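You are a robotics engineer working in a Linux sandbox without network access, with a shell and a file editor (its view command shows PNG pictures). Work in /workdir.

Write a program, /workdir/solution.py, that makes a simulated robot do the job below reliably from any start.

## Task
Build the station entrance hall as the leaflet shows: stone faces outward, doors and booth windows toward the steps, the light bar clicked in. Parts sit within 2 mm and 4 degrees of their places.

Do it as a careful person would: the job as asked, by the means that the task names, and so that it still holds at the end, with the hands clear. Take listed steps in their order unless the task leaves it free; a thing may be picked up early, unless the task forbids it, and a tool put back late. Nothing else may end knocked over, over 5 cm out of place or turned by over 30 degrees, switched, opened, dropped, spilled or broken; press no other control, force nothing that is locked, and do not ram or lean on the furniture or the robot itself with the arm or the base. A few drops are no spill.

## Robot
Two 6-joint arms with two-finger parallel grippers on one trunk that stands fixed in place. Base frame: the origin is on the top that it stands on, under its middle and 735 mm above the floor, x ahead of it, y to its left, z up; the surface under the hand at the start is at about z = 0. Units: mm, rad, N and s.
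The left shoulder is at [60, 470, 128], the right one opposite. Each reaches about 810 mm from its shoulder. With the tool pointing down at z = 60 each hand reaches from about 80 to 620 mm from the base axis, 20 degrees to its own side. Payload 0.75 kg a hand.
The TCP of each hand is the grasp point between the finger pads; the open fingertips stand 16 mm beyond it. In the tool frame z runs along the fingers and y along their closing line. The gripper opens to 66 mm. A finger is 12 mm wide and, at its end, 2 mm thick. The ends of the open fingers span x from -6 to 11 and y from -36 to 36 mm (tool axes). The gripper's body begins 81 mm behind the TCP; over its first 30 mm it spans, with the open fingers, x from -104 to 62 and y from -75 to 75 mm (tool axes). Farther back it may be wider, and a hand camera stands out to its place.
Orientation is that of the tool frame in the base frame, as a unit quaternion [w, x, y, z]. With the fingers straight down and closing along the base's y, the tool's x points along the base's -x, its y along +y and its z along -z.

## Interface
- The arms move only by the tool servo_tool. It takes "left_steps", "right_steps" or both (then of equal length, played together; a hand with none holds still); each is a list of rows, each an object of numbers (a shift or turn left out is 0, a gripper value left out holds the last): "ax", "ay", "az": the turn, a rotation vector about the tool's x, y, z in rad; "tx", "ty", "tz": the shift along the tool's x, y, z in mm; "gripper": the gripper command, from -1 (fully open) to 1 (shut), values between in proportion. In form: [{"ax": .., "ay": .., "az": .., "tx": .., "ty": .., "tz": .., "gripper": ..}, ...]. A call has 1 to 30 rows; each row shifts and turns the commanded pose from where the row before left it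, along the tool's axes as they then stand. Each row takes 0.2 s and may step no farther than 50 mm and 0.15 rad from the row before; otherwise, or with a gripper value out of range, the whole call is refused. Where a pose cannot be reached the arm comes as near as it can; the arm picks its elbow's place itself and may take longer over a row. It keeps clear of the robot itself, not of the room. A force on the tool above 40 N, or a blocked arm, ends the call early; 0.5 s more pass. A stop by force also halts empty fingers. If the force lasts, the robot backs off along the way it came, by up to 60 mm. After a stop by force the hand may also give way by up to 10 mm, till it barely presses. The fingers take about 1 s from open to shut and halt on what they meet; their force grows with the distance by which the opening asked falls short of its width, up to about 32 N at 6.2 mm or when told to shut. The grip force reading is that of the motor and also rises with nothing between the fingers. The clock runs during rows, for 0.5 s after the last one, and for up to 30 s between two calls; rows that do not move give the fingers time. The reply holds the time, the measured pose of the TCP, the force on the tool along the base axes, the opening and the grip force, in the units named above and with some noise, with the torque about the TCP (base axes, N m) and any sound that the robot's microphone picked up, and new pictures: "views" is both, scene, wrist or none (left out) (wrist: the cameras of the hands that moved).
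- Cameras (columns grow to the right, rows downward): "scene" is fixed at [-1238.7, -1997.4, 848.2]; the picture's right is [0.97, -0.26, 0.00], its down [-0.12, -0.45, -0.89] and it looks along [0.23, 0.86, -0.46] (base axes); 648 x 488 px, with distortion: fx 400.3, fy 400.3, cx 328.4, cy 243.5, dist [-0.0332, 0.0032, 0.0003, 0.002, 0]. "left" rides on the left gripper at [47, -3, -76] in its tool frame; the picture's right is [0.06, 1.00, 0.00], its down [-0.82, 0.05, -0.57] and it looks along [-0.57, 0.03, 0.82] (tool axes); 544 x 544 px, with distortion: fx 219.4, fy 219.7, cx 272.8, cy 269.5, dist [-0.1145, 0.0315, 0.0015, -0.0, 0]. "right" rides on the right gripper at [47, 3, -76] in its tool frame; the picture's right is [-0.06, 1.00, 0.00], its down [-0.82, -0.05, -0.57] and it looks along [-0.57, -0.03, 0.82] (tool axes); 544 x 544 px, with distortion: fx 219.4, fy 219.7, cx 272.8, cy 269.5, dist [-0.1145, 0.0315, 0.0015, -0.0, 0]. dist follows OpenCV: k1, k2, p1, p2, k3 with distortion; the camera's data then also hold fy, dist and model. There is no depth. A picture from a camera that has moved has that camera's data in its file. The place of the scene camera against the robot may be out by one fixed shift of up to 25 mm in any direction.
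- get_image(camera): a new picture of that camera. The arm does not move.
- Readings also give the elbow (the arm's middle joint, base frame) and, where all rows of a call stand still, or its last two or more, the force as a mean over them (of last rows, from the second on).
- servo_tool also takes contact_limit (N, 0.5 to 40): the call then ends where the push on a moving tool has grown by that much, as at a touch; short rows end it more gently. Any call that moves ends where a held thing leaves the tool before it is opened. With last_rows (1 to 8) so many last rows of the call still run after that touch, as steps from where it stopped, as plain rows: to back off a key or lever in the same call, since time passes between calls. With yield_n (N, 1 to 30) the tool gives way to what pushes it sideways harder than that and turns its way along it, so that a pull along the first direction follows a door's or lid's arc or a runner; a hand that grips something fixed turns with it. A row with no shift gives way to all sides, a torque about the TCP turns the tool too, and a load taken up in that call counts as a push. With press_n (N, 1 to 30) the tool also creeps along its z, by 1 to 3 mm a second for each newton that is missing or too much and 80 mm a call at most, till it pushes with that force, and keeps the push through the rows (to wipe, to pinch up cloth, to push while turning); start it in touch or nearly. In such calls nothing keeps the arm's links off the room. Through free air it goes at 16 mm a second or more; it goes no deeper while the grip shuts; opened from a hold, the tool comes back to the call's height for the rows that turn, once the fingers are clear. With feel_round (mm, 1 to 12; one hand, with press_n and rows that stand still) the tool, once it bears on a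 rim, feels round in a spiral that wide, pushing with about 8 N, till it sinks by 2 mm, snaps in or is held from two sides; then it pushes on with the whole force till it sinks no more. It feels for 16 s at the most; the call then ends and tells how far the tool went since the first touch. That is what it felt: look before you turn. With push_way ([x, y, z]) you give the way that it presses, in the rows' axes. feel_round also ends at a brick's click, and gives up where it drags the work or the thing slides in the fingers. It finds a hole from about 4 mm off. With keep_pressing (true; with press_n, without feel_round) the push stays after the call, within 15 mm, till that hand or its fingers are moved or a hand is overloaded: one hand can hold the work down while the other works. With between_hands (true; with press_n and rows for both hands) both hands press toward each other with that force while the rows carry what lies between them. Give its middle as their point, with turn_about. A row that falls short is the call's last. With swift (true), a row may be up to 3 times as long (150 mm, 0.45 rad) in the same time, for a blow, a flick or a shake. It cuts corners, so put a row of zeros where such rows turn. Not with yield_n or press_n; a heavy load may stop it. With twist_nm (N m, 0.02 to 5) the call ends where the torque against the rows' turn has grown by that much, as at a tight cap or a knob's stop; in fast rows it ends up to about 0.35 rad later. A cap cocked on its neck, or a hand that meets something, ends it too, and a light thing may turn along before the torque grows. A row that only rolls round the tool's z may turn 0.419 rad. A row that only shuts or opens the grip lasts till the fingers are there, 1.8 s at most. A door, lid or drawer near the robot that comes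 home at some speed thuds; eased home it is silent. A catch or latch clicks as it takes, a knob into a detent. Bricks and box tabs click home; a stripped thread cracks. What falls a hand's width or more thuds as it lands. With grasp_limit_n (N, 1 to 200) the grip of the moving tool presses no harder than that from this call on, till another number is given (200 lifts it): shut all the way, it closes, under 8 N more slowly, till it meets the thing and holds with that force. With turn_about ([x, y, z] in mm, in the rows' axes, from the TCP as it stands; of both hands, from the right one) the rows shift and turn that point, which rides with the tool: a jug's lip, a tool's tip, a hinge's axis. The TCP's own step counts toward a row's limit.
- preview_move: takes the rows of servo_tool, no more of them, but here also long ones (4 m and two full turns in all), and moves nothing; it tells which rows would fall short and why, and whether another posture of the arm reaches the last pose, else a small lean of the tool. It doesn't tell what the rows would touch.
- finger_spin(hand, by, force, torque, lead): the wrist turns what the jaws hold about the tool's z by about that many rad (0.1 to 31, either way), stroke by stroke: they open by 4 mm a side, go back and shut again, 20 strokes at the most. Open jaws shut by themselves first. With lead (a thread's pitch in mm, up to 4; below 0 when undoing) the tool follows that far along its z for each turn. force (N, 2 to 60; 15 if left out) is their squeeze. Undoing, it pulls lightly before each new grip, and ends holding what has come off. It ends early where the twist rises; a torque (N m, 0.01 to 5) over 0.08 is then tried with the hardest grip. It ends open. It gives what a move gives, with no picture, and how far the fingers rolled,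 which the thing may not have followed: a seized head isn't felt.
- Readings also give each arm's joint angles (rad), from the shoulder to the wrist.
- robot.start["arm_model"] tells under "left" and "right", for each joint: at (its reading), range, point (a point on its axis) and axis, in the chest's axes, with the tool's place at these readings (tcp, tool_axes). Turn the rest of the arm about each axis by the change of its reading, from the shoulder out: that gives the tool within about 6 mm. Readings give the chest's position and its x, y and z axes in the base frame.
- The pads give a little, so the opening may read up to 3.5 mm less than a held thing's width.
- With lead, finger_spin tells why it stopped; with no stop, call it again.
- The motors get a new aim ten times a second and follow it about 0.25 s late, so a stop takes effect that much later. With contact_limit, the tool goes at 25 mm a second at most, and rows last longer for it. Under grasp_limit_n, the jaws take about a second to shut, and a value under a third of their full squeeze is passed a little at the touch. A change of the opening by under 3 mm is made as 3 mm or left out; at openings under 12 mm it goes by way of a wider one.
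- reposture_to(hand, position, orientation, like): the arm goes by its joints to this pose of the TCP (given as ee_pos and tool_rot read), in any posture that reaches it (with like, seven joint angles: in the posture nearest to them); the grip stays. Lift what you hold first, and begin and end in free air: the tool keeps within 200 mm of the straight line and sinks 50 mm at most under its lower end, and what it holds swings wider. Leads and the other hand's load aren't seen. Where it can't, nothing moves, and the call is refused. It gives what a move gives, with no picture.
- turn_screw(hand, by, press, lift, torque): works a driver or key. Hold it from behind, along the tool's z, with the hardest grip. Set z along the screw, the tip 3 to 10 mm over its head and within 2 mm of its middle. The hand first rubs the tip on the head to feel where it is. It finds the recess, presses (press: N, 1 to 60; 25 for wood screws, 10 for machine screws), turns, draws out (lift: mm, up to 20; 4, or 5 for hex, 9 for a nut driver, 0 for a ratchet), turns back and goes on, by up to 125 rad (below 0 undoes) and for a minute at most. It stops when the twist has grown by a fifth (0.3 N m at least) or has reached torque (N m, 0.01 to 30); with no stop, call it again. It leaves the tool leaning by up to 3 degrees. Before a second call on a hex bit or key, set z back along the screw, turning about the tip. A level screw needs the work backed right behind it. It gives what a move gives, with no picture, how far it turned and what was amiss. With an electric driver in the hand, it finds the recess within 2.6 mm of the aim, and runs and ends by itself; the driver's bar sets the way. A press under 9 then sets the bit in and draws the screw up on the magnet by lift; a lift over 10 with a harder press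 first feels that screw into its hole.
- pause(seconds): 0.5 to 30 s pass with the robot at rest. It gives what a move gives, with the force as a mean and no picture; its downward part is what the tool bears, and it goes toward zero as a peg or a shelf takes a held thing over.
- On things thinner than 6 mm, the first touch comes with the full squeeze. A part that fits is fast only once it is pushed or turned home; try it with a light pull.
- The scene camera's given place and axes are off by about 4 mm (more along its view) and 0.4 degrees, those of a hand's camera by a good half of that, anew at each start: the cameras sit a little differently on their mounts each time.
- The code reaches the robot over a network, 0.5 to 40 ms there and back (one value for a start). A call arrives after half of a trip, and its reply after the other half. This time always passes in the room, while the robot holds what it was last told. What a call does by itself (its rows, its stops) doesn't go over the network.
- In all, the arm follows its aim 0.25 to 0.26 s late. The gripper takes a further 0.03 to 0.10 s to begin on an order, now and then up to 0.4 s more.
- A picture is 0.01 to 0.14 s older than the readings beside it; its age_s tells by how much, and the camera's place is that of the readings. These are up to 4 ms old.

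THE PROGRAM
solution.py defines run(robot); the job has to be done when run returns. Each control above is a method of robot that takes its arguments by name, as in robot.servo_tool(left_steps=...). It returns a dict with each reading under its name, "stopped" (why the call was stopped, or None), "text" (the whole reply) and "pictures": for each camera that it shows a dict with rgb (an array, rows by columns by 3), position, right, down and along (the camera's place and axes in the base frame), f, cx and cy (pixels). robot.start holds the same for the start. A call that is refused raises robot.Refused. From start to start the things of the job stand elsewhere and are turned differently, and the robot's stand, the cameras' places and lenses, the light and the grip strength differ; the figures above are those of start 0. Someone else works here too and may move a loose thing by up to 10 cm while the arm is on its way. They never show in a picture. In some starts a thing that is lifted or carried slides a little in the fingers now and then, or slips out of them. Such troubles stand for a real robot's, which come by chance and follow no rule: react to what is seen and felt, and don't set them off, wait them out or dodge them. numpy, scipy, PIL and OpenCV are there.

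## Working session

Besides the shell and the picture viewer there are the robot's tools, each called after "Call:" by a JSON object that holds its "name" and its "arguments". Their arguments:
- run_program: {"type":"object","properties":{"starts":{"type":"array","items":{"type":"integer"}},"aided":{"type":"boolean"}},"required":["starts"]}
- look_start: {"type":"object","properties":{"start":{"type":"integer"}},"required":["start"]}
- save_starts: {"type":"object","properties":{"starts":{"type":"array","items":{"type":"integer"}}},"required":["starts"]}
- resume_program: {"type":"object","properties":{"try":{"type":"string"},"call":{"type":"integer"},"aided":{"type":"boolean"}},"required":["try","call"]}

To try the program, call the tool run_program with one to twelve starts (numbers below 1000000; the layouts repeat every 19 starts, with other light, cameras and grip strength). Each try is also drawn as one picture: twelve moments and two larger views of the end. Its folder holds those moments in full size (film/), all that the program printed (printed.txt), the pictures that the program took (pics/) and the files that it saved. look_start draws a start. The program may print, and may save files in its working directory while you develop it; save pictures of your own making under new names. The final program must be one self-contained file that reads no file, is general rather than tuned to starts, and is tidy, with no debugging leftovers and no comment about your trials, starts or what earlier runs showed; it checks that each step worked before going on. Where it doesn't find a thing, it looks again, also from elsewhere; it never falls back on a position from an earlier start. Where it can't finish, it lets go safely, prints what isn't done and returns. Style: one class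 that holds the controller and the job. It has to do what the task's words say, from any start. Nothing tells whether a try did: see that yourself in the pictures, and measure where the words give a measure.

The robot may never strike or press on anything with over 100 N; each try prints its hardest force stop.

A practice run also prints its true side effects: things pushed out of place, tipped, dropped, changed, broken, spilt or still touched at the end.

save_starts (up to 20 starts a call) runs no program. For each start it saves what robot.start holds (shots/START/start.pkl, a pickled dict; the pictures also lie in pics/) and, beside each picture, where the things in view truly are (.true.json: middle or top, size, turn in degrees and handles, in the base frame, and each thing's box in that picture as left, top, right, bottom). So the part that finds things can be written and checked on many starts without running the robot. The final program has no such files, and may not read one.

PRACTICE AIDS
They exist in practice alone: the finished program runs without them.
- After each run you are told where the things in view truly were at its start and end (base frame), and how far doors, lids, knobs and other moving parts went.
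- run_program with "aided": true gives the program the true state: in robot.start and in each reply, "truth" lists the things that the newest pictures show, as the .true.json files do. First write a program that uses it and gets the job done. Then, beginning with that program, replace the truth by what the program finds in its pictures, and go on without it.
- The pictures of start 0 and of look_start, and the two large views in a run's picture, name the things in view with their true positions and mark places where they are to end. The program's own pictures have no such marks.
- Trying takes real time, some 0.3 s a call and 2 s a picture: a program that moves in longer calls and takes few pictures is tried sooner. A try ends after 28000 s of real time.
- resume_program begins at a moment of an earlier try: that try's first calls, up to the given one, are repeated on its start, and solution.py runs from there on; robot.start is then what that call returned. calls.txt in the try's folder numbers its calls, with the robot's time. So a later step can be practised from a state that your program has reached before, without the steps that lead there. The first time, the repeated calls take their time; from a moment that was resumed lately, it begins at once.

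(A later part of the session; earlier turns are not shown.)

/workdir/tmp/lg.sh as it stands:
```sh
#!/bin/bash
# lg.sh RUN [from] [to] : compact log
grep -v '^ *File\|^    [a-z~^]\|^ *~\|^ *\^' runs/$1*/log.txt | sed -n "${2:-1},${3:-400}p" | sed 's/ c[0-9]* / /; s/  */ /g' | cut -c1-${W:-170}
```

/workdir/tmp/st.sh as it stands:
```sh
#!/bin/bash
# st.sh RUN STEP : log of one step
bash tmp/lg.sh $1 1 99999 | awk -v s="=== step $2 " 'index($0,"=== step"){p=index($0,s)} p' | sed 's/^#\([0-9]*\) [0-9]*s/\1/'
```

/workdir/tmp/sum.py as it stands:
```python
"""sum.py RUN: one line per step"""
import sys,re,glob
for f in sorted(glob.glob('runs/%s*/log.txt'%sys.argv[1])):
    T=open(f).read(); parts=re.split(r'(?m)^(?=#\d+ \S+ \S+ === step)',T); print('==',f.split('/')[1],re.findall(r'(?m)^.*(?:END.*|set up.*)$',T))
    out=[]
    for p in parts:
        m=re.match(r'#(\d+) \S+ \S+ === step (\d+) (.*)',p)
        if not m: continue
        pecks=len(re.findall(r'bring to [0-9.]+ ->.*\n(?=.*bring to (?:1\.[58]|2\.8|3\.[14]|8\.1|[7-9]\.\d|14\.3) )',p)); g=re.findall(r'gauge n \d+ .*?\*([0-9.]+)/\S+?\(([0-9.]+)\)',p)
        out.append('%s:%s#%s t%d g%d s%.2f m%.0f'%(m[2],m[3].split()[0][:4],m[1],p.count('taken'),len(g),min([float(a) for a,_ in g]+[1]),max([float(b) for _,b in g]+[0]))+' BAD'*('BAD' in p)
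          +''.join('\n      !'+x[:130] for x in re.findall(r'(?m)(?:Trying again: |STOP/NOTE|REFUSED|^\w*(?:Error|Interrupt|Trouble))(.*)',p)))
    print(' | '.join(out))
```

Call:
{"name": "run_program", "arguments": {"starts": [1,2,3,8,9,10,12,14,16,17], "aided": true}}

```text
start 1: the program ran to its end; ended at 354 s after 176 calls; force stops 0; side effects: none; picture: runs/031_start1/film.png
truly, at the start (base frame, mm): window wall middle [405.0, 35.0, 59.0], turned -90.0 degrees; door wall middle [350.0, 35.0, 59.0], turned -90.0 degrees; short side wall middle [295.0, 85.0, 59.0], turned -90.0 degrees; double bench middle [451.0, 42.0, 18.0], turned -148.0 degrees; short side wall middle [295.0, -15.0, 59.0], turned -90.0 degrees; double bench middle [221.0, -244.0, 18.0], turned -32.0 degrees; ticket booth middle [132.0, -203.0, 18.0], turned 57.0 degrees; column middle [235.0, 135.0, 62.0], turned -90.0 degrees; column middle [235.0, 95.0, 62.0], turned -90.0 degrees; column middle [235.0, 55.0, 62.0], turned -90.0 degrees; column middle [235.0, 15.0, 62.0], turned -90.0 degrees; column middle [235.0, -25.0, 62.0], turned -90.0 degrees; column middle [235.0, -65.0, 62.0], turned -90.0 degrees; ceiling frame middle [283.0, -474.0, 20.0], turned 93.0 degrees; gabled roof middle [474.0, -539.0, 31.0], turned -40.0 degrees; clock turret middle [312.0, -70.0, 31.0], turned -68.0 degrees
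truly, at the end (base frame, mm): window wall middle [405.0, 35.0, 59.0], turned -90.0 degrees; door wall middle [350.0, 35.0, 59.0], turned -90.0 degrees; short side wall middle [295.0, 85.0, 59.0], turned -90.0 degrees; double bench middle [451.0, 42.0, 18.0], turned -148.0 degrees; short side wall middle [295.0, -15.0, 59.0], turned -90.0 degrees; double bench middle [370.0, -244.0, 25.0], turned 90.0 degrees; ticket booth middle [132.0, -203.0, 18.0], turned 57.0 degrees; column middle [235.0, 135.0, 62.0], turned -90.0 degrees; column middle [235.0, 95.0, 62.0], turned -90.0 degrees; column middle [235.0, 55.0, 62.0], turned -90.0 degrees; column middle [235.0, 15.0, 62.0], turned -90.0 degrees; column middle [235.0, -25.0, 62.0], turned -90.0 degrees; column middle [235.0, -65.0, 62.0], turned -90.0 degrees; ceiling frame middle [283.0, -474.0, 20.0], turned 93.0 degrees; gabled roof middle [474.0, -539.0, 31.0], turned -40.0 degrees; clock turret middle [312.0, -70.0, 31.0], turned -68.0 degrees
KeyboardInterrupt: too many troubles

start 2: the program ran to its end; ended at 1351 s after 885 calls; force stops 0; side effects: none; picture: runs/031_start2/film.png
truly, at the start (base frame, mm): window wall middle [405.0, 35.0, 59.0], turned -90.0 degrees; door wall middle [350.0, 35.0, 59.0], turned -90.0 degrees; short side wall middle [295.0, 85.0, 59.0], turned -90.0 degrees; double bench middle [183.0, -33.0, 15.0], turned -16.0 degrees; short side wall middle [295.0, -15.0, 59.0], turned -90.0 degrees; double bench middle [140.0, -228.0, 9.0], turned 58.0 degrees; ticket booth middle [55.0, -101.0, 18.0], turned -177.0 degrees; column middle [235.0, 135.0, 62.0], turned -90.0 degrees; column middle [235.0, 95.0, 62.0], turned -90.0 degrees; column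 middle [235.0, 55.0, 62.0], turned -90.0 degrees; column middle [235.0, 15.0, 62.0], turned -90.0 degrees; column middle [235.0, -25.0, 62.0], turned -90.0 degrees; column middle [235.0, -65.0, 62.0], turned -90.0 degrees; ceiling frame middle [268.0, -415.0, 20.0], turned 77.0 degrees; gabled roof middle [430.0, -450.0, 31.0], turned -90.0 degrees; clock turret middle [467.0, 52.0, 31.0], turned -75.0 degrees
truly, at the end (base frame, mm): window wall middle [402.0, -200.0, 66.0], turned 90.0 degrees; door wall middle [338.0, -201.0, 66.0], turned -90.0 degrees; short side wall middle [370.0, -280.0, 66.0], turned 0.0 degrees; short side wall middle [370.0, -121.0, 66.0], turned -180.0 degrees; column middle [304.0, -120.0, 69.0], turned 90.0 degrees; column middle [304.0, -152.0, 69.0], turned 90.0 degrees; column middle [303.0, -184.0, 69.0], turned 90.0 degrees; column middle [303.0, -216.0, 69.0], turned 90.0 degrees; column middle [303.0, -248.0, 69.0], turned 90.0 degrees; column middle [303.0, -280.0, 69.0], turned -180.0 degrees; ceiling frame middle [352.0, -200.0, 127.0], turned -90.0 degrees; gabled roof middle [352.0, -201.0, 155.0], turned -90.0 degrees; clock turret middle [352.0, -200.0, 193.0], turned -90.0 degrees; dome middle [352.0, -200.0, 223.0], turned 0.0 degrees; stepped podium middle [343.0, -200.0, 15.0], turned -90.0 degrees; green project board middle [450.0, -200.0, 8.0], turned -90.0 degrees

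start 3: the program ran to its end; ended at 1426 s after 1156 calls; force stops 0; side effects: none; picture: runs/031_start3/film.png
truly, at the start (base frame, mm): window wall middle [405.0, 35.0, 59.0], turned -90.0 degrees; door wall middle [350.0, 35.0, 59.0], turned -90.0 degrees; short side wall middle [295.0, 85.0, 59.0], turned -90.0 degrees; double bench middle [152.0, -70.0, 9.0], turned 110.0 degrees; short side wall middle [295.0, -15.0, 59.0], turned -90.0 degrees; double bench middle [218.0, -293.0, 18.0], turned -105.0 degrees; ticket booth middle [247.0, -118.0, 27.0], turned 96.0 degrees; column middle [235.0, 135.0, 62.0], turned -90.0 degrees; column middle [235.0, 95.0, 62.0], turned -90.0 degrees; column middle [235.0, 55.0, 62.0], turned -90.0 degrees; column middle [235.0, 15.0, 62.0], turned -90.0 degrees; column middle [235.0, -25.0, 62.0], turned -90.0 degrees; column middle [235.0, -65.0, 62.0], turned -90.0 degrees; ceiling frame middle [274.0, -512.0, 20.0], turned -88.0 degrees; gabled roof middle [431.0, -429.0, 31.0], turned -96.0 degrees; clock turret middle [150.0, -149.0, 13.0], turned -178.0 degrees
truly, at the end (base frame, mm): window wall middle [401.0, -200.0, 66.0], turned 90.0 degrees; door wall middle [338.0, -200.0, 66.0], turned -90.0 degrees; short side wall middle [370.0, -280.0, 66.0], turned 0.0 degrees; column middle [303.0, -120.0, 69.0], turned 90.0 degrees; column middle [303.0, -152.0, 69.0], turned 90.0 degrees; column middle [304.0, -183.0, 69.0], turned -90.0 degrees; column middle [303.0, -216.0, 69.0], turned 90.0 degrees; column middle [303.0, -248.0, 69.0], turned 90.0 degrees; column middle [303.0, -280.0, 69.0], turned 179.0 degrees; ceiling frame middle [352.0, -200.0, 127.0], turned -90.0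 degrees; gabled roof middle [351.0, -199.0, 155.0], turned 90.0 degrees; clock turret middle [351.0, -199.0, 193.0], turned 0.0 degrees; dome middle [152.0, -381.0, 10.0], turned -94.0 degrees; stepped podium middle [343.0, -200.0, 15.0], turned -90.0 degrees; green project board middle [450.0, -200.0, 8.0], turned -90.0 degrees; green club t-shirt middle [84.0, -730.0, 30.0], its own corners (two of the hem, then the upper outer ends) [[6.0, -709.0, 2.0], [72.0, -759.0, 5.0], [71.0, -816.0, 1.0], [29.0, -641.0, 1.0]], the middle of its top edge [182.0, -755.0, 9.0], 18% lying open
KeyboardInterrupt: too many troubles

start 8: the program ran to its end; ended at 1422 s after 964 calls; force stops 0; side effects: none; picture: runs/031_start8/film.png
truly, at the start (base frame, mm): window wall middle [405.0, 35.0, 59.0], turned -90.0 degrees; door wall middle [350.0, 35.0, 59.0], turned -90.0 degrees; short side wall middle [295.0, 85.0, 59.0], turned -90.0 degrees; double bench middle [164.0, -172.0, 7.0], turned 114.0 degrees; short side wall middle [295.0, -15.0, 59.0], turned -90.0 degrees; double bench middle [138.0, -361.0, 9.0], turned -14.0 degrees; ticket booth middle [107.0, -132.0, 18.0], turned 67.0 degrees; column middle [235.0, 135.0, 62.0], turned -90.0 degrees; column middle [235.0, 95.0, 62.0], turned -90.0 degrees; column middle [235.0, 55.0, 62.0], turned -90.0 degrees; column middle [235.0, 15.0, 62.0], turned -90.0 degrees; column middle [235.0, -25.0, 62.0], turned -90.0 degrees; column middle [235.0, -65.0, 62.0], turned -90.0 degrees; ceiling frame middle [275.0, -435.0, 20.0], turned -90.0 degrees; gabled roof middle [430.0, -450.0, 31.0], turned -90.0 degrees; clock turret middle [165.0, 16.0, 13.0], turned 11.0 degrees
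truly, at the end (base frame, mm): window wall middle [402.0, -201.0, 66.0], turned 90.0 degrees; door wall middle [338.0, -201.0, 66.0], turned -90.0 degrees; short side wall middle [370.0, -281.0, 66.0], turned 0.0 degrees; short side wall middle [370.0, -121.0, 66.0], turned -180.0 degrees; column middle [304.0, -120.0, 69.0], turned 90.0 degrees; column middle [303.0, -153.0, 69.0], turned -90.0 degrees; column middle [304.0, -185.0, 69.0], turned 90.0 degrees; column middle [303.0, -216.0, 69.0], turned 90.0 degrees; column middle [303.0, -249.0, 69.0], turned 90.0 degrees; column middle [303.0, -281.0, 69.0], turned -180.0 degrees; ceiling frame middle [353.0, -200.0, 127.0], turned -90.0 degrees; gabled roof middle [353.0, -200.0, 155.0], turned 90.0 degrees; clock turret middle [353.0, -200.0, 193.0], turned -90.0 degrees; dome middle [353.0, -200.0, 223.0], turned -52.0 degrees; stepped podium middle [343.0, -201.0, 15.0], turned -90.0 degrees; green project board middle [450.0, -200.0, 8.0], turned -90.0 degrees

start 9: the program ran to its end; ended at 1270 s after 845 calls; force stops 0; side effects: none; picture: runs/031_start9/film.png
truly, at the start (base frame, mm): window wall middle [405.0, 35.0, 59.0], turned -90.0 degrees; door wall middle [350.0, 35.0, 59.0], turned -90.0 degrees; short side wall middle [295.0, 85.0, 59.0], turned -90.0 degrees; double bench middle [196.0, 52.0, 18.0], turned 21.0 degrees; short side wall middle [295.0, -15.0, 59.0], turned -90.0 degrees; double bench middle [110.0, -238.0, 9.0], turned -152.0 degrees; ticket booth middle [159.0, -10.0, 16.0], turned -165.0 degrees; column middle [235.0, 135.0, 62.0], turned -90.0 degrees; column middle [235.0, 95.0, 62.0], turned -90.0 degrees; column middle [235.0,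 55.0, 62.0], turned -90.0 degrees; column middle [235.0, 15.0, 62.0], turned -90.0 degrees; column middle [235.0, -25.0, 62.0], turned -90.0 degrees; column middle [235.0, -65.0, 62.0], turned -90.0 degrees; ceiling frame middle [275.0, -435.0, 20.0], turned -90.0 degrees; gabled roof middle [457.0, -493.0, 31.0], turned 2.0 degrees; clock turret middle [467.0, -29.0, 31.0], turned -60.0 degrees
truly, at the end (base frame, mm): window wall middle [402.0, -201.0, 66.0], turned 90.0 degrees; door wall middle [338.0, -201.0, 66.0], turned -90.0 degrees; short side wall middle [370.0, -280.0, 66.0], turned 0.0 degrees; short side wall middle [370.0, -121.0, 66.0], turned 180.0 degrees; column middle [304.0, -120.0, 69.0], turned -90.0 degrees; column middle [304.0, -152.0, 69.0], turned 90.0 degrees; column middle [303.0, -185.0, 69.0], turned -90.0 degrees; column middle [304.0, -216.0, 69.0], turned -90.0 degrees; column middle [304.0, -249.0, 69.0], turned -90.0 degrees; column middle [303.0, -280.0, 69.0], turned -180.0 degrees; ceiling frame middle [353.0, -201.0, 127.0], turned -90.0 degrees; gabled roof middle [353.0, -201.0, 155.0], turned -90.0 degrees; clock turret middle [353.0, -202.0, 193.0], turned -90.0 degrees; dome middle [353.0, -202.0, 223.0], turned 20.0 degrees; stepped podium middle [342.0, -201.0, 15.0], turned -90.0 degrees; green project board middle [450.0, -200.0, 8.0], turned -90.0 degrees

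start 10: the program ran to its end; ended at 1404 s after 968 calls; force stops 0; side effects: none; picture: runs/031_start10/film.png
truly, at the start (base frame, mm): window wall middle [405.0, 35.0, 59.0], turned -90.0 degrees; door wall middle [350.0, 35.0, 59.0], turned -90.0 degrees; short side wall middle [295.0, 85.0, 59.0], turned -90.0 degrees; double bench middle [151.0, -40.0, 9.0], turned 2.0 degrees; short side wall middle [295.0, -15.0, 59.0], turned -90.0 degrees; double bench middle [115.0, -336.0, 9.0], turned -47.0 degrees; ticket booth middle [117.0, 28.0, 18.0], turned -178.0 degrees; column middle [235.0, 135.0, 62.0], turned -90.0 degrees; column middle [235.0, 95.0, 62.0], turned -90.0 degrees; column middle [235.0, 55.0, 62.0], turned -90.0 degrees; column middle [235.0, 15.0, 62.0], turned -90.0 degrees; column middle [235.0, -25.0, 62.0], turned -90.0 degrees; column middle [235.0, -65.0, 62.0], turned -90.0 degrees; ceiling frame middle [275.0, -435.0, 20.0], turned -90.0 degrees; gabled roof middle [430.0, -450.0, 31.0], turned -90.0 degrees; clock turret middle [474.0, -186.0, 31.0], turned -12.0 degrees
truly, at the end (base frame, mm): window wall middle [402.0, -200.0, 66.0], turned 90.0 degrees; door wall middle [338.0, -200.0, 66.0], turned -90.0 degrees; short side wall middle [370.0, -280.0, 66.0], turned 0.0 degrees; short side wall middle [370.0, -120.0, 66.0], turned 180.0 degrees; column middle [304.0, -120.0, 69.0], turned 90.0 degrees; column middle [304.0, -152.0, 69.0], turned 90.0 degrees; column middle [304.0, -184.0, 69.0], turned 90.0 degrees; column middle [303.0, -216.0, 69.0], turned 90.0 degrees; column middle [303.0, -248.0, 69.0], turned 90.0 degrees; column middle [303.0, -280.0, 69.0], turned 180.0 degrees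; ceiling frame middle [352.0, -201.0, 127.0], turned -90.0 degrees; gabled roof middle [352.0, -201.0, 155.0], turned 90.0 degrees; clock turret middle [352.0, -201.0, 193.0], turned 180.0 degrees; dome middle [352.0, -201.0, 223.0], turned 84.0 degrees; stepped podium middle [343.0, -200.0, 15.0], turned -90.0 degrees; green project board middle [450.0, -200.0, 8.0], turned -90.0 degrees

start 12: the program ran to its end; ended at 1629 s after 1052 calls; force stops 0; side effects: none; picture: runs/031_start12/film.png
truly, at the start (base frame, mm): window wall middle [405.0, 35.0, 59.0], turned -90.0 degrees; door wall middle [350.0, 35.0, 59.0], turned -90.0 degrees; short side wall middle [295.0, 85.0, 59.0], turned -90.0 degrees; double bench middle [283.0, 176.0, 18.0], turned 7.0 degrees; short side wall middle [295.0, -15.0, 59.0], turned -90.0 degrees; double bench middle [418.0, -356.0, 18.0], turned -171.0 degrees; ticket booth middle [199.0, -63.0, 27.0], turned -76.0 degrees; column middle [235.0, 135.0, 62.0], turned -90.0 degrees; column middle [235.0, 95.0, 62.0], turned -90.0 degrees; column middle [235.0, 55.0, 62.0], turned -90.0 degrees; column middle [235.0, 15.0, 62.0], turned -90.0 degrees; column middle [235.0, -25.0, 62.0], turned -90.0 degrees; column middle [235.0, -65.0, 62.0], turned -90.0 degrees; ceiling frame middle [275.0, -435.0, 20.0], turned -90.0 degrees; gabled roof middle [477.0, -533.0, 31.0], turned 160.0 degrees; clock turret middle [397.0, 160.0, 31.0], turned 3.0 degrees
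truly, at the end (base frame, mm): window wall middle [402.0, -200.0, 66.0], turned 90.0 degrees; door wall middle [337.0, -201.0, 66.0], turned -90.0 degrees; short side wall middle [369.0, -280.0, 66.0], turned 0.0 degrees; short side wall middle [369.0, -121.0, 66.0], turned -180.0 degrees; column middle [303.0, -121.0, 69.0], turned 90.0 degrees; column middle [303.0, -153.0, 69.0], turned 90.0 degrees; column middle [303.0, -185.0, 69.0], turned 90.0 degrees; column middle [303.0, -217.0, 69.0], turned 90.0 degrees; column middle [303.0, -249.0, 69.0], turned -90.0 degrees; column middle [303.0, -281.0, 69.0], turned -180.0 degrees; ceiling frame middle [352.0, -201.0, 127.0], turned -90.0 degrees; gabled roof middle [352.0, -201.0, 155.0], turned -90.0 degrees; clock turret middle [351.0, -201.0, 193.0], turned -90.0 degrees; dome middle [351.0, -201.0, 223.0], turned 138.0 degrees; stepped podium middle [343.0, -200.0, 15.0], turned -90.0 degrees; green project board middle [450.0, -200.0, 8.0], turned -90.0 degrees

start 14: the program ran to its end; ended at 1468 s after 941 calls; force stops 0; side effects: none; picture: runs/031_start14/film.png
truly, at the start (base frame, mm): window wall middle [405.0, -65.0, 59.0], turned -90.0 degrees; door wall middle [350.0, -65.0, 59.0], turned -90.0 degrees; short side wall middle [295.0, -15.0, 59.0], turned -90.0 degrees; double bench middle [102.0, 34.0, 9.0], turned -33.0 degrees; short side wall middle [295.0, -115.0, 59.0], turned -90.0 degrees; double bench middle [385.0, -430.0, 18.0], turned -19.0 degrees; ticket booth middle [162.0, -306.0, 18.0], turned -130.0 degrees; column middle [235.0, 35.0, 62.0], turned -90.0 degrees; column middle [235.0, -5.0, 62.0], turned -90.0 degrees; column middle [235.0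, -45.0, 62.0], turned -90.0 degrees; column middle [235.0, -85.0, 62.0], turned -90.0 degrees; column middle [235.0, -125.0, 62.0], turned -90.0 degrees; column middle [235.0, -165.0, 62.0], turned -90.0 degrees; ceiling frame middle [275.0, -535.0, 20.0], turned -90.0 degrees; gabled roof middle [428.0, -578.0, 31.0], turned 94.0 degrees; clock turret middle [322.0, 106.0, 13.0], turned 81.0 degrees
truly, at the end (base frame, mm): window wall middle [402.0, -300.0, 66.0], turned 90.0 degrees; door wall middle [337.0, -300.0, 66.0], turned -90.0 degrees; short side wall middle [370.0, -380.0, 66.0], turned 0.0 degrees; short side wall middle [370.0, -220.0, 66.0], turned -180.0 degrees; column middle [303.0, -220.0, 69.0], turned -180.0 degrees; column middle [303.0, -252.0, 69.0], turned 90.0 degrees; column middle [303.0, -284.0, 69.0], turned 90.0 degrees; column middle [303.0, -316.0, 69.0], turned 90.0 degrees; column middle [303.0, -349.0, 69.0], turned 90.0 degrees; column middle [303.0, -381.0, 69.0], turned -180.0 degrees; ceiling frame middle [351.0, -301.0, 127.0], turned -90.0 degrees; gabled roof middle [351.0, -300.0, 155.0], turned -90.0 degrees; clock turret middle [351.0, -301.0, 193.0], turned -180.0 degrees; dome middle [351.0, -301.0, 223.0], turned -46.0 degrees; stepped podium middle [342.0, -300.0, 15.0], turned -90.0 degrees; green project board middle [450.0, -300.0, 8.0], turned -90.0 degrees

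start 16: the program ran to its end; ended at 1136 s after 725 calls; force stops 0; side effects: none; picture: runs/031_start16/film.png
truly, at the start (base frame, mm): window wall middle [405.0, 35.0, 59.0], turned -90.0 degrees; door wall middle [350.0, 35.0, 59.0], turned -90.0 degrees; short side wall middle [295.0, 85.0, 59.0], turned -90.0 degrees; short side wall middle [295.0, -15.0, 59.0], turned -90.0 degrees; double bench middle [181.0, -413.0, 15.0], turned 0.0 degrees; ticket booth middle [129.0, -177.0, 18.0], turned 51.0 degrees; column middle [235.0, 135.0, 62.0], turned -90.0 degrees; column middle [235.0, 95.0, 62.0], turned -90.0 degrees; column middle [235.0, 55.0, 62.0], turned -90.0 degrees; column middle [235.0, 15.0, 62.0], turned -90.0 degrees; column middle [235.0, -25.0, 62.0], turned -90.0 degrees; column middle [235.0, -65.0, 62.0], turned -90.0 degrees; ceiling frame middle [275.0, -435.0, 20.0], turned -90.0 degrees; gabled roof middle [430.0, -450.0, 31.0], turned -90.0 degrees; clock turret middle [285.0, -72.0, 31.0], turned -81.0 degrees; dome middle [440.0, -332.0, 24.0], turned -14.0 degrees
truly, at the end (base frame, mm): window wall middle [401.0, -200.0, 66.0], turned 90.0 degrees; door wall middle [337.0, -201.0, 66.0], turned -90.0 degrees; short side wall middle [369.0, -280.0, 66.0], turned 0.0 degrees; short side wall middle [370.0, -120.0, 66.0], turned 180.0 degrees; ticket booth middle [382.0, -200.0, 34.0], turned -91.0 degrees; column middle [303.0, -120.0, 69.0], turned 89.0 degrees; column middle [303.0, -152.0, 69.0], turned 89.0 degrees; column middle [303.0, -184.0, 69.0], turned 90.0 degrees; column middle [303.0, -216.0, 69.0], turned 90.0 degrees; column middle [304.0, -249.0, 69.0], turned 90.0 degrees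; column middle [304.0, -280.0, 69.0], turned 179.0 degrees; ceiling frame middle [352.0, -201.0, 127.0], turned -90.0 degrees; gabled roof middle [430.0, -450.0, 31.0], turned -90.0 degrees; clock turret middle [285.0, -72.0, 31.0], turned -81.0 degrees; dome middle [440.0, -332.0, 24.0], turned -14.0 degrees; light bar middle [119.0, -269.0, 4.0], turned 151.0 degrees
KeyboardInterrupt: too many troubles

start 17: the program ran to its end; ended at 1503 s after 1067 calls; force stops 0; side effects: none; picture: runs/031_start17/film.png
truly, at the start (base frame, mm): window wall middle [405.0, 35.0, 59.0], turned -90.0 degrees; door wall middle [350.0, 35.0, 59.0], turned -90.0 degrees; short side wall middle [295.0, 85.0, 59.0], turned -90.0 degrees; double bench middle [111.0, -97.0, 9.0], turned 179.0 degrees; short side wall middle [295.0, -15.0, 59.0], turned -90.0 degrees; ticket booth middle [448.0, 41.0, 27.0], turned -40.0 degrees; column middle [235.0, 135.0, 62.0], turned -90.0 degrees; column middle [235.0, 95.0, 62.0], turned -90.0 degrees; column middle [235.0, 55.0, 62.0], turned -90.0 degrees; column middle [235.0, 15.0, 62.0], turned -90.0 degrees; column middle [235.0, -25.0, 62.0], turned -90.0 degrees; column middle [235.0, -65.0, 62.0], turned -90.0 degrees; ceiling frame middle [275.0, -435.0, 20.0], turned -90.0 degrees; gabled roof middle [456.0, -531.0, 31.0], turned 155.0 degrees; clock turret middle [366.0, 173.0, 31.0], turned 158.0 degrees; dome middle [231.0, -314.0, 24.0], turned -10.0 degrees
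truly, at the end (base frame, mm): window wall middle [402.0, -200.0, 66.0], turned 90.0 degrees; door wall middle [338.0, -200.0, 66.0], turned -90.0 degrees; short side wall middle [370.0, -280.0, 66.0], turned 1.0 degrees; short side wall middle [369.0, -120.0, 66.0], turned -180.0 degrees; column middle [303.0, -120.0, 69.0], turned 90.0 degrees; column middle [303.0, -152.0, 69.0], turned 90.0 degrees; column middle [303.0, -184.0, 69.0], turned -90.0 degrees; column middle [304.0, -216.0, 69.0], turned -90.0 degrees; column middle [304.0, -248.0, 69.0], turned -90.0 degrees; column middle [304.0, -280.0, 69.0], turned -180.0 degrees; ceiling frame middle [352.0, -200.0, 127.0], turned -90.0 degrees; gabled roof middle [352.0, -199.0, 155.0], turned -90.0 degrees; clock turret middle [352.0, -199.0, 193.0], turned 90.0 degrees; dome middle [352.0, -199.0, 223.0], turned 114.0 degrees; stepped podium middle [343.0, -200.0, 15.0], turned -90.0 degrees; green project board middle [450.0, -200.0, 8.0], turned -90.0 degrees
```

```bash
cd /workdir
python tmp/sum.py 031 | cut -c1-900
```

```text
== 031_start1 ['#59 100s c40 set up; missing []', '#176 354s c106 END wall 559 rss 290 MB']
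99:way#59 t1 g1 s0.88 m1 | 0:benc#87 t1 g4 s0.61 m2 | 1:benc#124 t0 g0 s1.00 m0
      !no grip is found for the bench.
      !no grip is found for the bench.
      !no grip is found for the bench.
      !no grip is found for the bench.
      !no grip is found for the bench.
      !: too many troubles
== 031_start10 ['#55 100s c48 set up; missing []', '#968 1404s c360 END wall 2317 rss 314 MB']
99:way#55 t2 g2 s0.66 m1 | 0:benc#106 t1 g4 s0.77 m1 | 1:benc#151 t1 g5 s0.63 m1 | 2:boot#200 t1 g7 s0.72 m1 | 3:wind#268 t1 g4 s0.78 m4 | 4:side#307 t1 g4 s0.74 m1 | 5:side#345 t1 g5 s0.68 m1 | 6:door#387 t1 g11 s0.54 m20 BAD | 7:colu#468 t1 g4 s0.62 m1 | 8:colu#506 t1 g4 s0.56 m2 | 9:colu#543 t1 g4 s0.56 m2 | 10:colu#580 t1 g6 s0.54 m1 | 11:colu#634 t1 g5 s0.52 m1 | 12:colu#680 t1 g4 s0.78 m1 | 13:ceil#716 t1 g8 s0.80 m7 | 14:ligh#769 t1 g6 s0.88 m1
      ! None | heard: snap | 15:roof#819 t1 g5 s0.87 m3 | 16:turr#864 t1 g7 s0.71 m1 | 17:dome#912 t1 g4 s0.76 m1 | 98:fina#956 t0 g0 s1.00 m0
== 031_start12 ['#69 119s c79 set up; missing []', '#1052 1629s c445 END wall 2683 rss 401 MB']
99:way#69 t1 g1 s0.79 m0 | 0:benc#98 t1 g5 s0.60 m1 | 1:benc#150 t2 g5 s0.55 m2 | 2:boot#222 t1 g5 s0.79 m1 | 3:wind#274 t1 g4 s0.74 m1 | 4:side#311 t1 g5 s0.58 m1 | 5:side#359 t1 g4 s0.58 m2 | 6:door#395 t1 g4 s0.69 m1 | 7:colu#430 t1 g5 s0.66 m1 | 8:colu#472 t1 g4 s0.45 m3 | 9:colu#506 t1 g4 s0.55 m1 | 10:colu#545 t1 g4 s0.44 m1 | 11:colu#582 t1 g4 s0.48 m1 | 12:colu#619 t1 g4 s0.66 m1 | 13:ceil#658 t2 g20 s0.53 m5 BAD
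      !the ceiling frame does not go into its place. | 14:ligh#836 t1 g8 s0.88 m2
      ! None | heard: snap | 15:roof#891 t1 g7 s0.85 m1 | 16:turr#939 t1 g6 s0.68 m3 | 17:dome#996 t1 g4 s0.68 m1 | 98:fina#1040 t0 g0 s1.00 m0
== 031_start14 ['#57 105s c58 set up; missing []', '#941 1468s c380 END wall 2375 rss 397 MB']
99:way#57 t2 g2 s0.66 m1
      !the light bar is no longer where it was. | 0:benc#121 t1 g4 s0.58 m1 | 1:benc#160 t1 g4 s0.53 m0 | 2:boot#202 t1 g4 s0.72 m1 | 3:wind#242 t1 g4 s0.78 m7 | 4:side#278 t1 g5 s0.66 m5 | 5:side#322 t1 g5 s0.54 m2 | 6:door#365 t1 g4 s0.76 m1 | 7:colu#401 t1 g5 s0.54 m2 | 8:colu#445 t1 g4 s0.42 m1 | 9:colu#481 t1 g4 s0.52 m1 | 10:colu#519 t1 g4 s0.51 m1 | 11:colu#556 t1 g7 s0.47 m1 | 12:colu#617 t1 g4 s0.56 m1 | 13:ceil#652 t1 g8 s0.73 m1 | 14:ligh#703 t1 g5 s0.87 m1
      ! None | heard: snap | 15:roof#752 t1 g8 s0.82 m1 | 16:turr#805 t2 g7 s0.60 m2 | 17:dome#884 t1 g4 s0.67 m1 | 98:fina#929 t0 g0 s1.00 m0
== 031_start16 ['#57 96s c38 set up; missing []', '#725 1136s c262 END wall 1712 rss 361 MB']
99:way#57 t1 g1 s0.91 m0 | 0:benc#85 t2 g5 s0.66 m1 | 1:benc#158 t1 g4 s0.55 m1 | 2:boot#204 t1 g4 s0.77 m0 | 3:wind#246 t1 g4 s0.78 m2 | 4:side#284 t1 g4 s0.69 m1 | 5:side#321 t1 g5 s0.61 m2 | 6:door#363 t1 g5 s0.73 m3 | 7:colu#407 t1 g4 s0.64 m1 | 8:colu#445 t1 g4 s0.52 m1 | 9:colu#485 t1 g4 s0.62 m1 | 10:colu#523 t1 g4 s0.60 m1 | 11:colu#562 t1 g4 s0.50 m0 | 12:colu#599 t1 g4 s0.62 m1 | 13:ceil#638 t1 g5 s0.80 m1 | 14:ligh#682 t0 g0 s1.00 m0
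      !no grip is found for the light bar.
      !no grip is found for the light bar.
      !no grip is found for the light bar.
      !no grip is found for the light bar.
      !no grip is found for the light bar.
      !: too many troubles
== 031_start17 ['#55 101s c58 set up; missing []', '#1067 1503s c385 END wall 2427 rss 291 MB']
99:way#55 t1 g1 s0.89 m2 | 0:benc#81 t3 g6 s0.53 m1 | 1:benc#238 t1 g4 s0.57 m2 | 2:boot#278 t2 g5 s0.70 m1 | 3:wind#352 t1 g5 s0.60 m4 BAD | 4:side#394 t1 g4 s0.67 m7 | 5:side#429 t1 g4 s0.56 m2 | 6:door#464 t1 g4 s0.67 m1 | 7:colu#499 t1 g4 s0.58 m1 | 8:colu#536 t1 g4 s0.36 m1 | 9:colu#572 t1 g5 s0.42 m2 | 10:colu#616 t1 g4 s0.47 m1 | 11:colu#651 t1 g4 s0.45 m2 | 12:colu#688 t1 g15 s0.72 m3 | 13:ceil#824 t1 g6 s0.74 m1 | 14:ligh#870 t1 g4 s0.86 m1
      ! None | heard: snap | 15:roof#915 t1 g6 s0.84 m1 | 16:turr#961 t1 g5 s0.68 m1 | 17:dome#1008 t1 g4 s0.66 m0 | 98:fina#1055 t0 g0 s1.00 m0
== 031_start2 ['#57 102s c58 set up; missing []', '#885 1351s c337 END wall 2234 rss 280 MB']
99:way#57 t1 g1 s0.86 m1 | 0:benc#84 t1 g4 s0.49 m1 | 1:benc#123 t1 g5 s0.66 m1 | 2:boot#177 t1 g4 s0.61 m2 | 3:wind#223 t1 g4 s0.74 m1 | 4:side#261 t1 g5 s0.67 m1 | 5:side#304 t1 g7 s0.56 m2 | 6:door#360 t1 g4 s0.68 m1 | 7:colu#396 t1 g5 s0.55 m2 | 8:colu#441 t1 g4 s0.39 m2 | 9:colu#477 t1 g4 s0.45 m1 | 10:colu#515 t1 g5 s0.49 m1 | 11:colu#558 t1 g4 s0.43 m2 | 12:colu#597 t1 g4 s0.56 m1 | 13:ceil#635 t1 g8 s0.72 m1 | 14:ligh#688 t1 g4 s0.85 m1
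      ! None | heard: snap | 15:roof#735 t1 g4 s0.80 m1 | 16:turr#776 t1 g7 s0.74 m1 | 17:dome#824 t1 g4 s0.57 m1 | 98:fina#873 t0 g0 s1.00 m0
== 031_start3 ['#57 103s c58 set up; missing []', '#1156 1426s c419 END wall 2340 rss 379 MB']
99:way#57 t1 g1 s0.89 m1 | 0:benc#83 t1 g4 s0.46 m1 | 1:benc#122 t1 g4 s0.47 m1 | 2:boot#161 t1 g5 s0.53 m1 | 3:wind#211 t1 g4 s0.78 m1 | 4:side#249 t1 g4 s0.68 m1 | 5:side#288 t1 g4 s0.60 m1 | 6:door#323 t1 g7 s0.70 m1 | 7:colu#382 t1 g5 s0.47 m2 | 8:colu#424 t1 g4 s0.44 m1 | 9:colu#462 t1 g4 s0.48 m2 | 10:colu#500 t1 g4 s0.46 m2 | 11:colu#538 t1 g4 s0.45 m1 | 12:colu#574 t1 g4 s0.66 m5 | 13:ceil#610 t1 g5 s0.73 m1 | 14:ligh#653 t1 g6 s0.87 m1
      ! None | heard: snap | 15:roof#704 t1 g5 s0.81 m1 | 16:turr#749 t1 g5 s0.80 m1 | 17:dome#791 t0 g0 s1.00 m0
      !no grip is found for the dome.
      !no grip is found for the dome.
      !no grip is found for the dome.
      !no grip is found for the dome.
      !no grip is found for the dome.
      !: too many troubles
== 031_start8 ['#57 106s c57 set up; missing []', '#964 1422s c358 END wall 2336 rss 404 MB']
99:way#57 t0 g0 s1.00 m0 | 0:benc#59 t1 g4 s0.59 m1 | 1:benc#106 t3 g6 s0.57 m1 | 2:boot#197 t1 g4 s0.67 m1 | 3:wind#237 t1 g4 s0.75 m2 | 4:side#274 t1 g7 s0.66 m1 | 5:side#333 t1 g4 s0.61 m2 | 6:door#374 t1 g7 s0.67 m2 | 7:colu#433 t1 g4 s0.53 m2 | 8:colu#468 t1 g4 s0.48 m1 | 9:colu#505 t1 g4 s0.52 m1 | 10:colu#542 t1 g4 s0.52 m1 | 11:colu#578 t1 g9 s0.50 m1 | 12:colu#651 t1 g4 s0.55 m4 | 13:ceil#686 t1 g6 s0.77 m1 | 14:ligh#732 t1 g6 s0.84 m2
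      ! None | heard: snap | 15:roof#782 t1 g8 s0.84 m1 | 16:turr#836 t2 g5 s0.49 m2 | 17:dome#904 t1 g4 s0.70 m2 | 98:fina#952 t0 g0 s1.00 m0
== 031_start9 ['#55 101s c44 set up; missing []', '#845 1270s c304 END wall 2009 rss 279 MB']
99:way#55 t0 g0 s1.00 m0 | 0:benc#57 t1 g4 s0.64 m1 | 1:benc#96 t1 g4 s0.61 m0 | 2:boot#137 t3 g9 s0.74 m2 BAD
      !the booth has not stayed in its place. | 3:wind#243 t1 g4 s0.79 m1 | 4:side#280 t1 g5 s0.73 m1 | 5:side#323 t1 g4 s0.67 m2 | 6:door#358 t1 g4 s0.71 m1 | 7:colu#397 t1 g4 s0.64 m2 | 8:colu#434 t1 g4 s0.48 m2 | 9:colu#468 t1 g4 s0.55 m1 | 10:colu#505 t1 g4 s0.57 m1 | 11:colu#539 t1 g4 s0.55 m1 | 12:colu#575 t1 g4 s0.60 m2 | 13:ceil#612 t1 g5 s0.78 m1 | 14:ligh#656 t1 g4 s0.90 m1
      ! None | heard: snap | 15:roof#702 t1 g4 s0.86 m1 | 16:turr#744 t1 g5 s0.77 m1 | 17:dome#788 t1 g4 s0.55 m1 | 98:fina#833 t0 g0 s1.00 m0
```

```bash
cd /workdir && echo "--1"; bash tmp/st.sh 031_start1 1 | cut -c1-220 | head -20; echo "--16"; bash tmp/st.sh 031_start16 99 | cut -c1-220;  bash tmp/st.sh 031_start16 14 | cut -c1-220 | head -30; echo "--3"; bash tmp/st.sh 031_start3 17 | cut -c1-220 | awk 'NR<14'; bash tmp/st.sh 031_start3 17 | grep -c "no way"
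```

```text
--1
runs/031_start1/log.txt:#124 197s === step 1 bench
runs/031_start1/log.txt:#134 220s inspect bench merit 0.55 share 0.51 at (450.7 43.6 16.2) yaw 31.8 tilt 0.0 truth [451. 42. 18.] -148 0
runs/031_start1/log.txt:Trying again: no grip is found for the bench.
runs/031_start1/log.txt:#144 251s inspect bench merit 0.55 share 0.51 at (450.8 43.4 16.4) yaw 32.2 tilt 0.0 truth [451. 42. 18.] -148 0
runs/031_start1/log.txt:Trying again: no grip is found for the bench.
runs/031_start1/log.txt:#154 283s inspect bench merit 0.52 share 0.48 at (450.8 44.0 15.8) yaw 32.4 tilt 0.0 truth [451. 42. 18.] -148 0
runs/031_start1/log.txt:Trying again: no grip is found for the bench.
runs/031_start1/log.txt:#164 315s inspect bench merit 0.68 share 0.63 at (450.9 44.1 15.9) yaw 31.9 tilt 0.0 truth [451. 42. 18.] -148 0
runs/031_start1/log.txt:Trying again: no grip is found for the bench.
runs/031_start1/log.txt:#174 346s inspect bench merit 0.61 share 0.57 at (451.1 44.1 15.7) yaw 32.5 tilt 0.0 truth [451. 42. 18.] -148 0
runs/031_start1/log.txt:Trying again: no grip is found for the bench.
runs/031_start1/log.txt:Traceback (most recent call last):
runs/031_start1/log.txt:KeyboardInterrupt: too many troubles
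runs/031_start1/log.txt:#176 354s END wall 559 rss 290 MB
runs/031_start10/log.txt:#55 100s set up; missing []
runs/031_start10/log.txt:#151 248s === step 1 bench
runs/031_start10/log.txt:#159 264s inspect bench merit 0.85 share 0.76 at (150.1 -39.0 8.7) yaw -178.5 tilt 0.0 truth [151. -40. 9.] 2 0
runs/031_start10/log.txt:#159 264s take right bench point [0 0 8] axis [-0. -1. -0.] cost 3.6 tool z [ 0.17 -0. -0.98] x [-0.98 0.01 -0.17]
runs/031_start10/log.txt:#163 272s refine share 0.84 n 61 [0.3 -0.0 0.2 | 0.0 0.0 0.6]
runs/031_start10/log.txt:#165 273s refine share 0.73 n 71 [0.1 -0.1 -0.1 | 0.0 0.0 -0.3]
--16
57 === step 99 way
65 inspect light bar merit 0.98 share 0.91 at (458.6 -200.2 14.8) yaw 90.0 tilt 0.0
65 take right light bar point [0 0 5] axis [-0. -1. -0.] cost 0.0 tool z [ 0. 0. -1.] x [0.02 1. 0. ]
69 refine share 0.92 n 219 [-0.1 -0.3 -0.4 | 0.0 0.0 0.0]
71 refine share 0.91 n 172 [0.0 -0.2 -0.1 | 0.0 0.0 -0.1]
75 taken opening 12.0 [1.1 -0.0 -0.4 | 0.0 0.3 -0.0]
75 set down at [ 130. -274. 0.] up [0. 0. 1.]
80 gauge n 135 *0.91/0.9(0.5) 0.87/0.9(1.4) 0.91/1.1(0.7) change [0.1 -0.3 -0.1 | 0.0 0.3 -0.2] cams 0.0/0.00
 at (119.3 -269.8 20.8) yaw -29.3 tilt 0.9
682 === step 14 light bar
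691 inspect light bar merit 0.82 share 0.84 at (115.3 -269.7 11.1) yaw -28.7 tilt 95.7
Trying again: no grip is found for the light bar.
699 inspect light bar merit 0.82 share 0.85 at (115.3 -270.0 12.7) yaw -28.6 tilt 96.5
Trying again: no grip is found for the light bar.
707 inspect light bar merit 0.84 share 0.86 at (113.8 -269.8 14.4) yaw -28.9 tilt 96.2
Trying again: no grip is found for the light bar.
715 inspect light bar merit 0.83 share 0.86 at (113.1 -269.8 15.4) yaw -28.7 tilt 97.1
Trying again: no grip is found for the light bar.
723 inspect light bar merit 0.81 share 0.83 at (114.0 -270.6 16.3) yaw -28.2 tilt 97.2
Trying again: no grip is found for the light bar.
Traceback (most recent call last):
KeyboardInterrupt: too many troubles
725 END wall 1712 rss 361 MB
--3
791 === step 17 dome
804 inspect dome merit 0.68 share 0.60 at (151.5 -382.0 9.7) yaw -90.0 tilt 105.9 truth [ 152. -381. 10.] -94 105
806 take right dome point [0 0 8] axis [1. 0. 0.] cost 3.0 tool z [-0.56 -0.02 -0.83] x [ 0.83 0.03 -0.56]
810 no way opening 35.9 
810 take right dome point [0 0 8] axis [-1. -0. -0.] cost 3.0 tool z [-0.41 -0.02 -0.91] x [-0.91 -0.03 0.41]
814 no way opening 35.9 
814 take right dome point [0 0 8] axis [-1. -0. -0.] cost 3.0 tool z [-0.24 -0.01 -0.97] x [-0.97 -0.04 0.24]
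818 no way opening 35.9 
818 take right dome point [0 0 8] axis [1. 0. 0.] cost 3.0 tool z [-0.41 -0.02 -0.91] x [ 0.91 0.03 -0.41]
822 no way opening 35.9 
822 take right dome point [0 0 8] axis [-1. -0. -0.] cost 3.0 tool z [-0.07 -0. -1. ] x [-1. -0.04 0.07]
826 no way opening 35.9 
826 take right dome point [0 0 8] axis [1. 0. 0.] cost 3.0 tool z [-0.24 -0.01 -0.97] x [ 0.97 0.04 -0.24]
74
```

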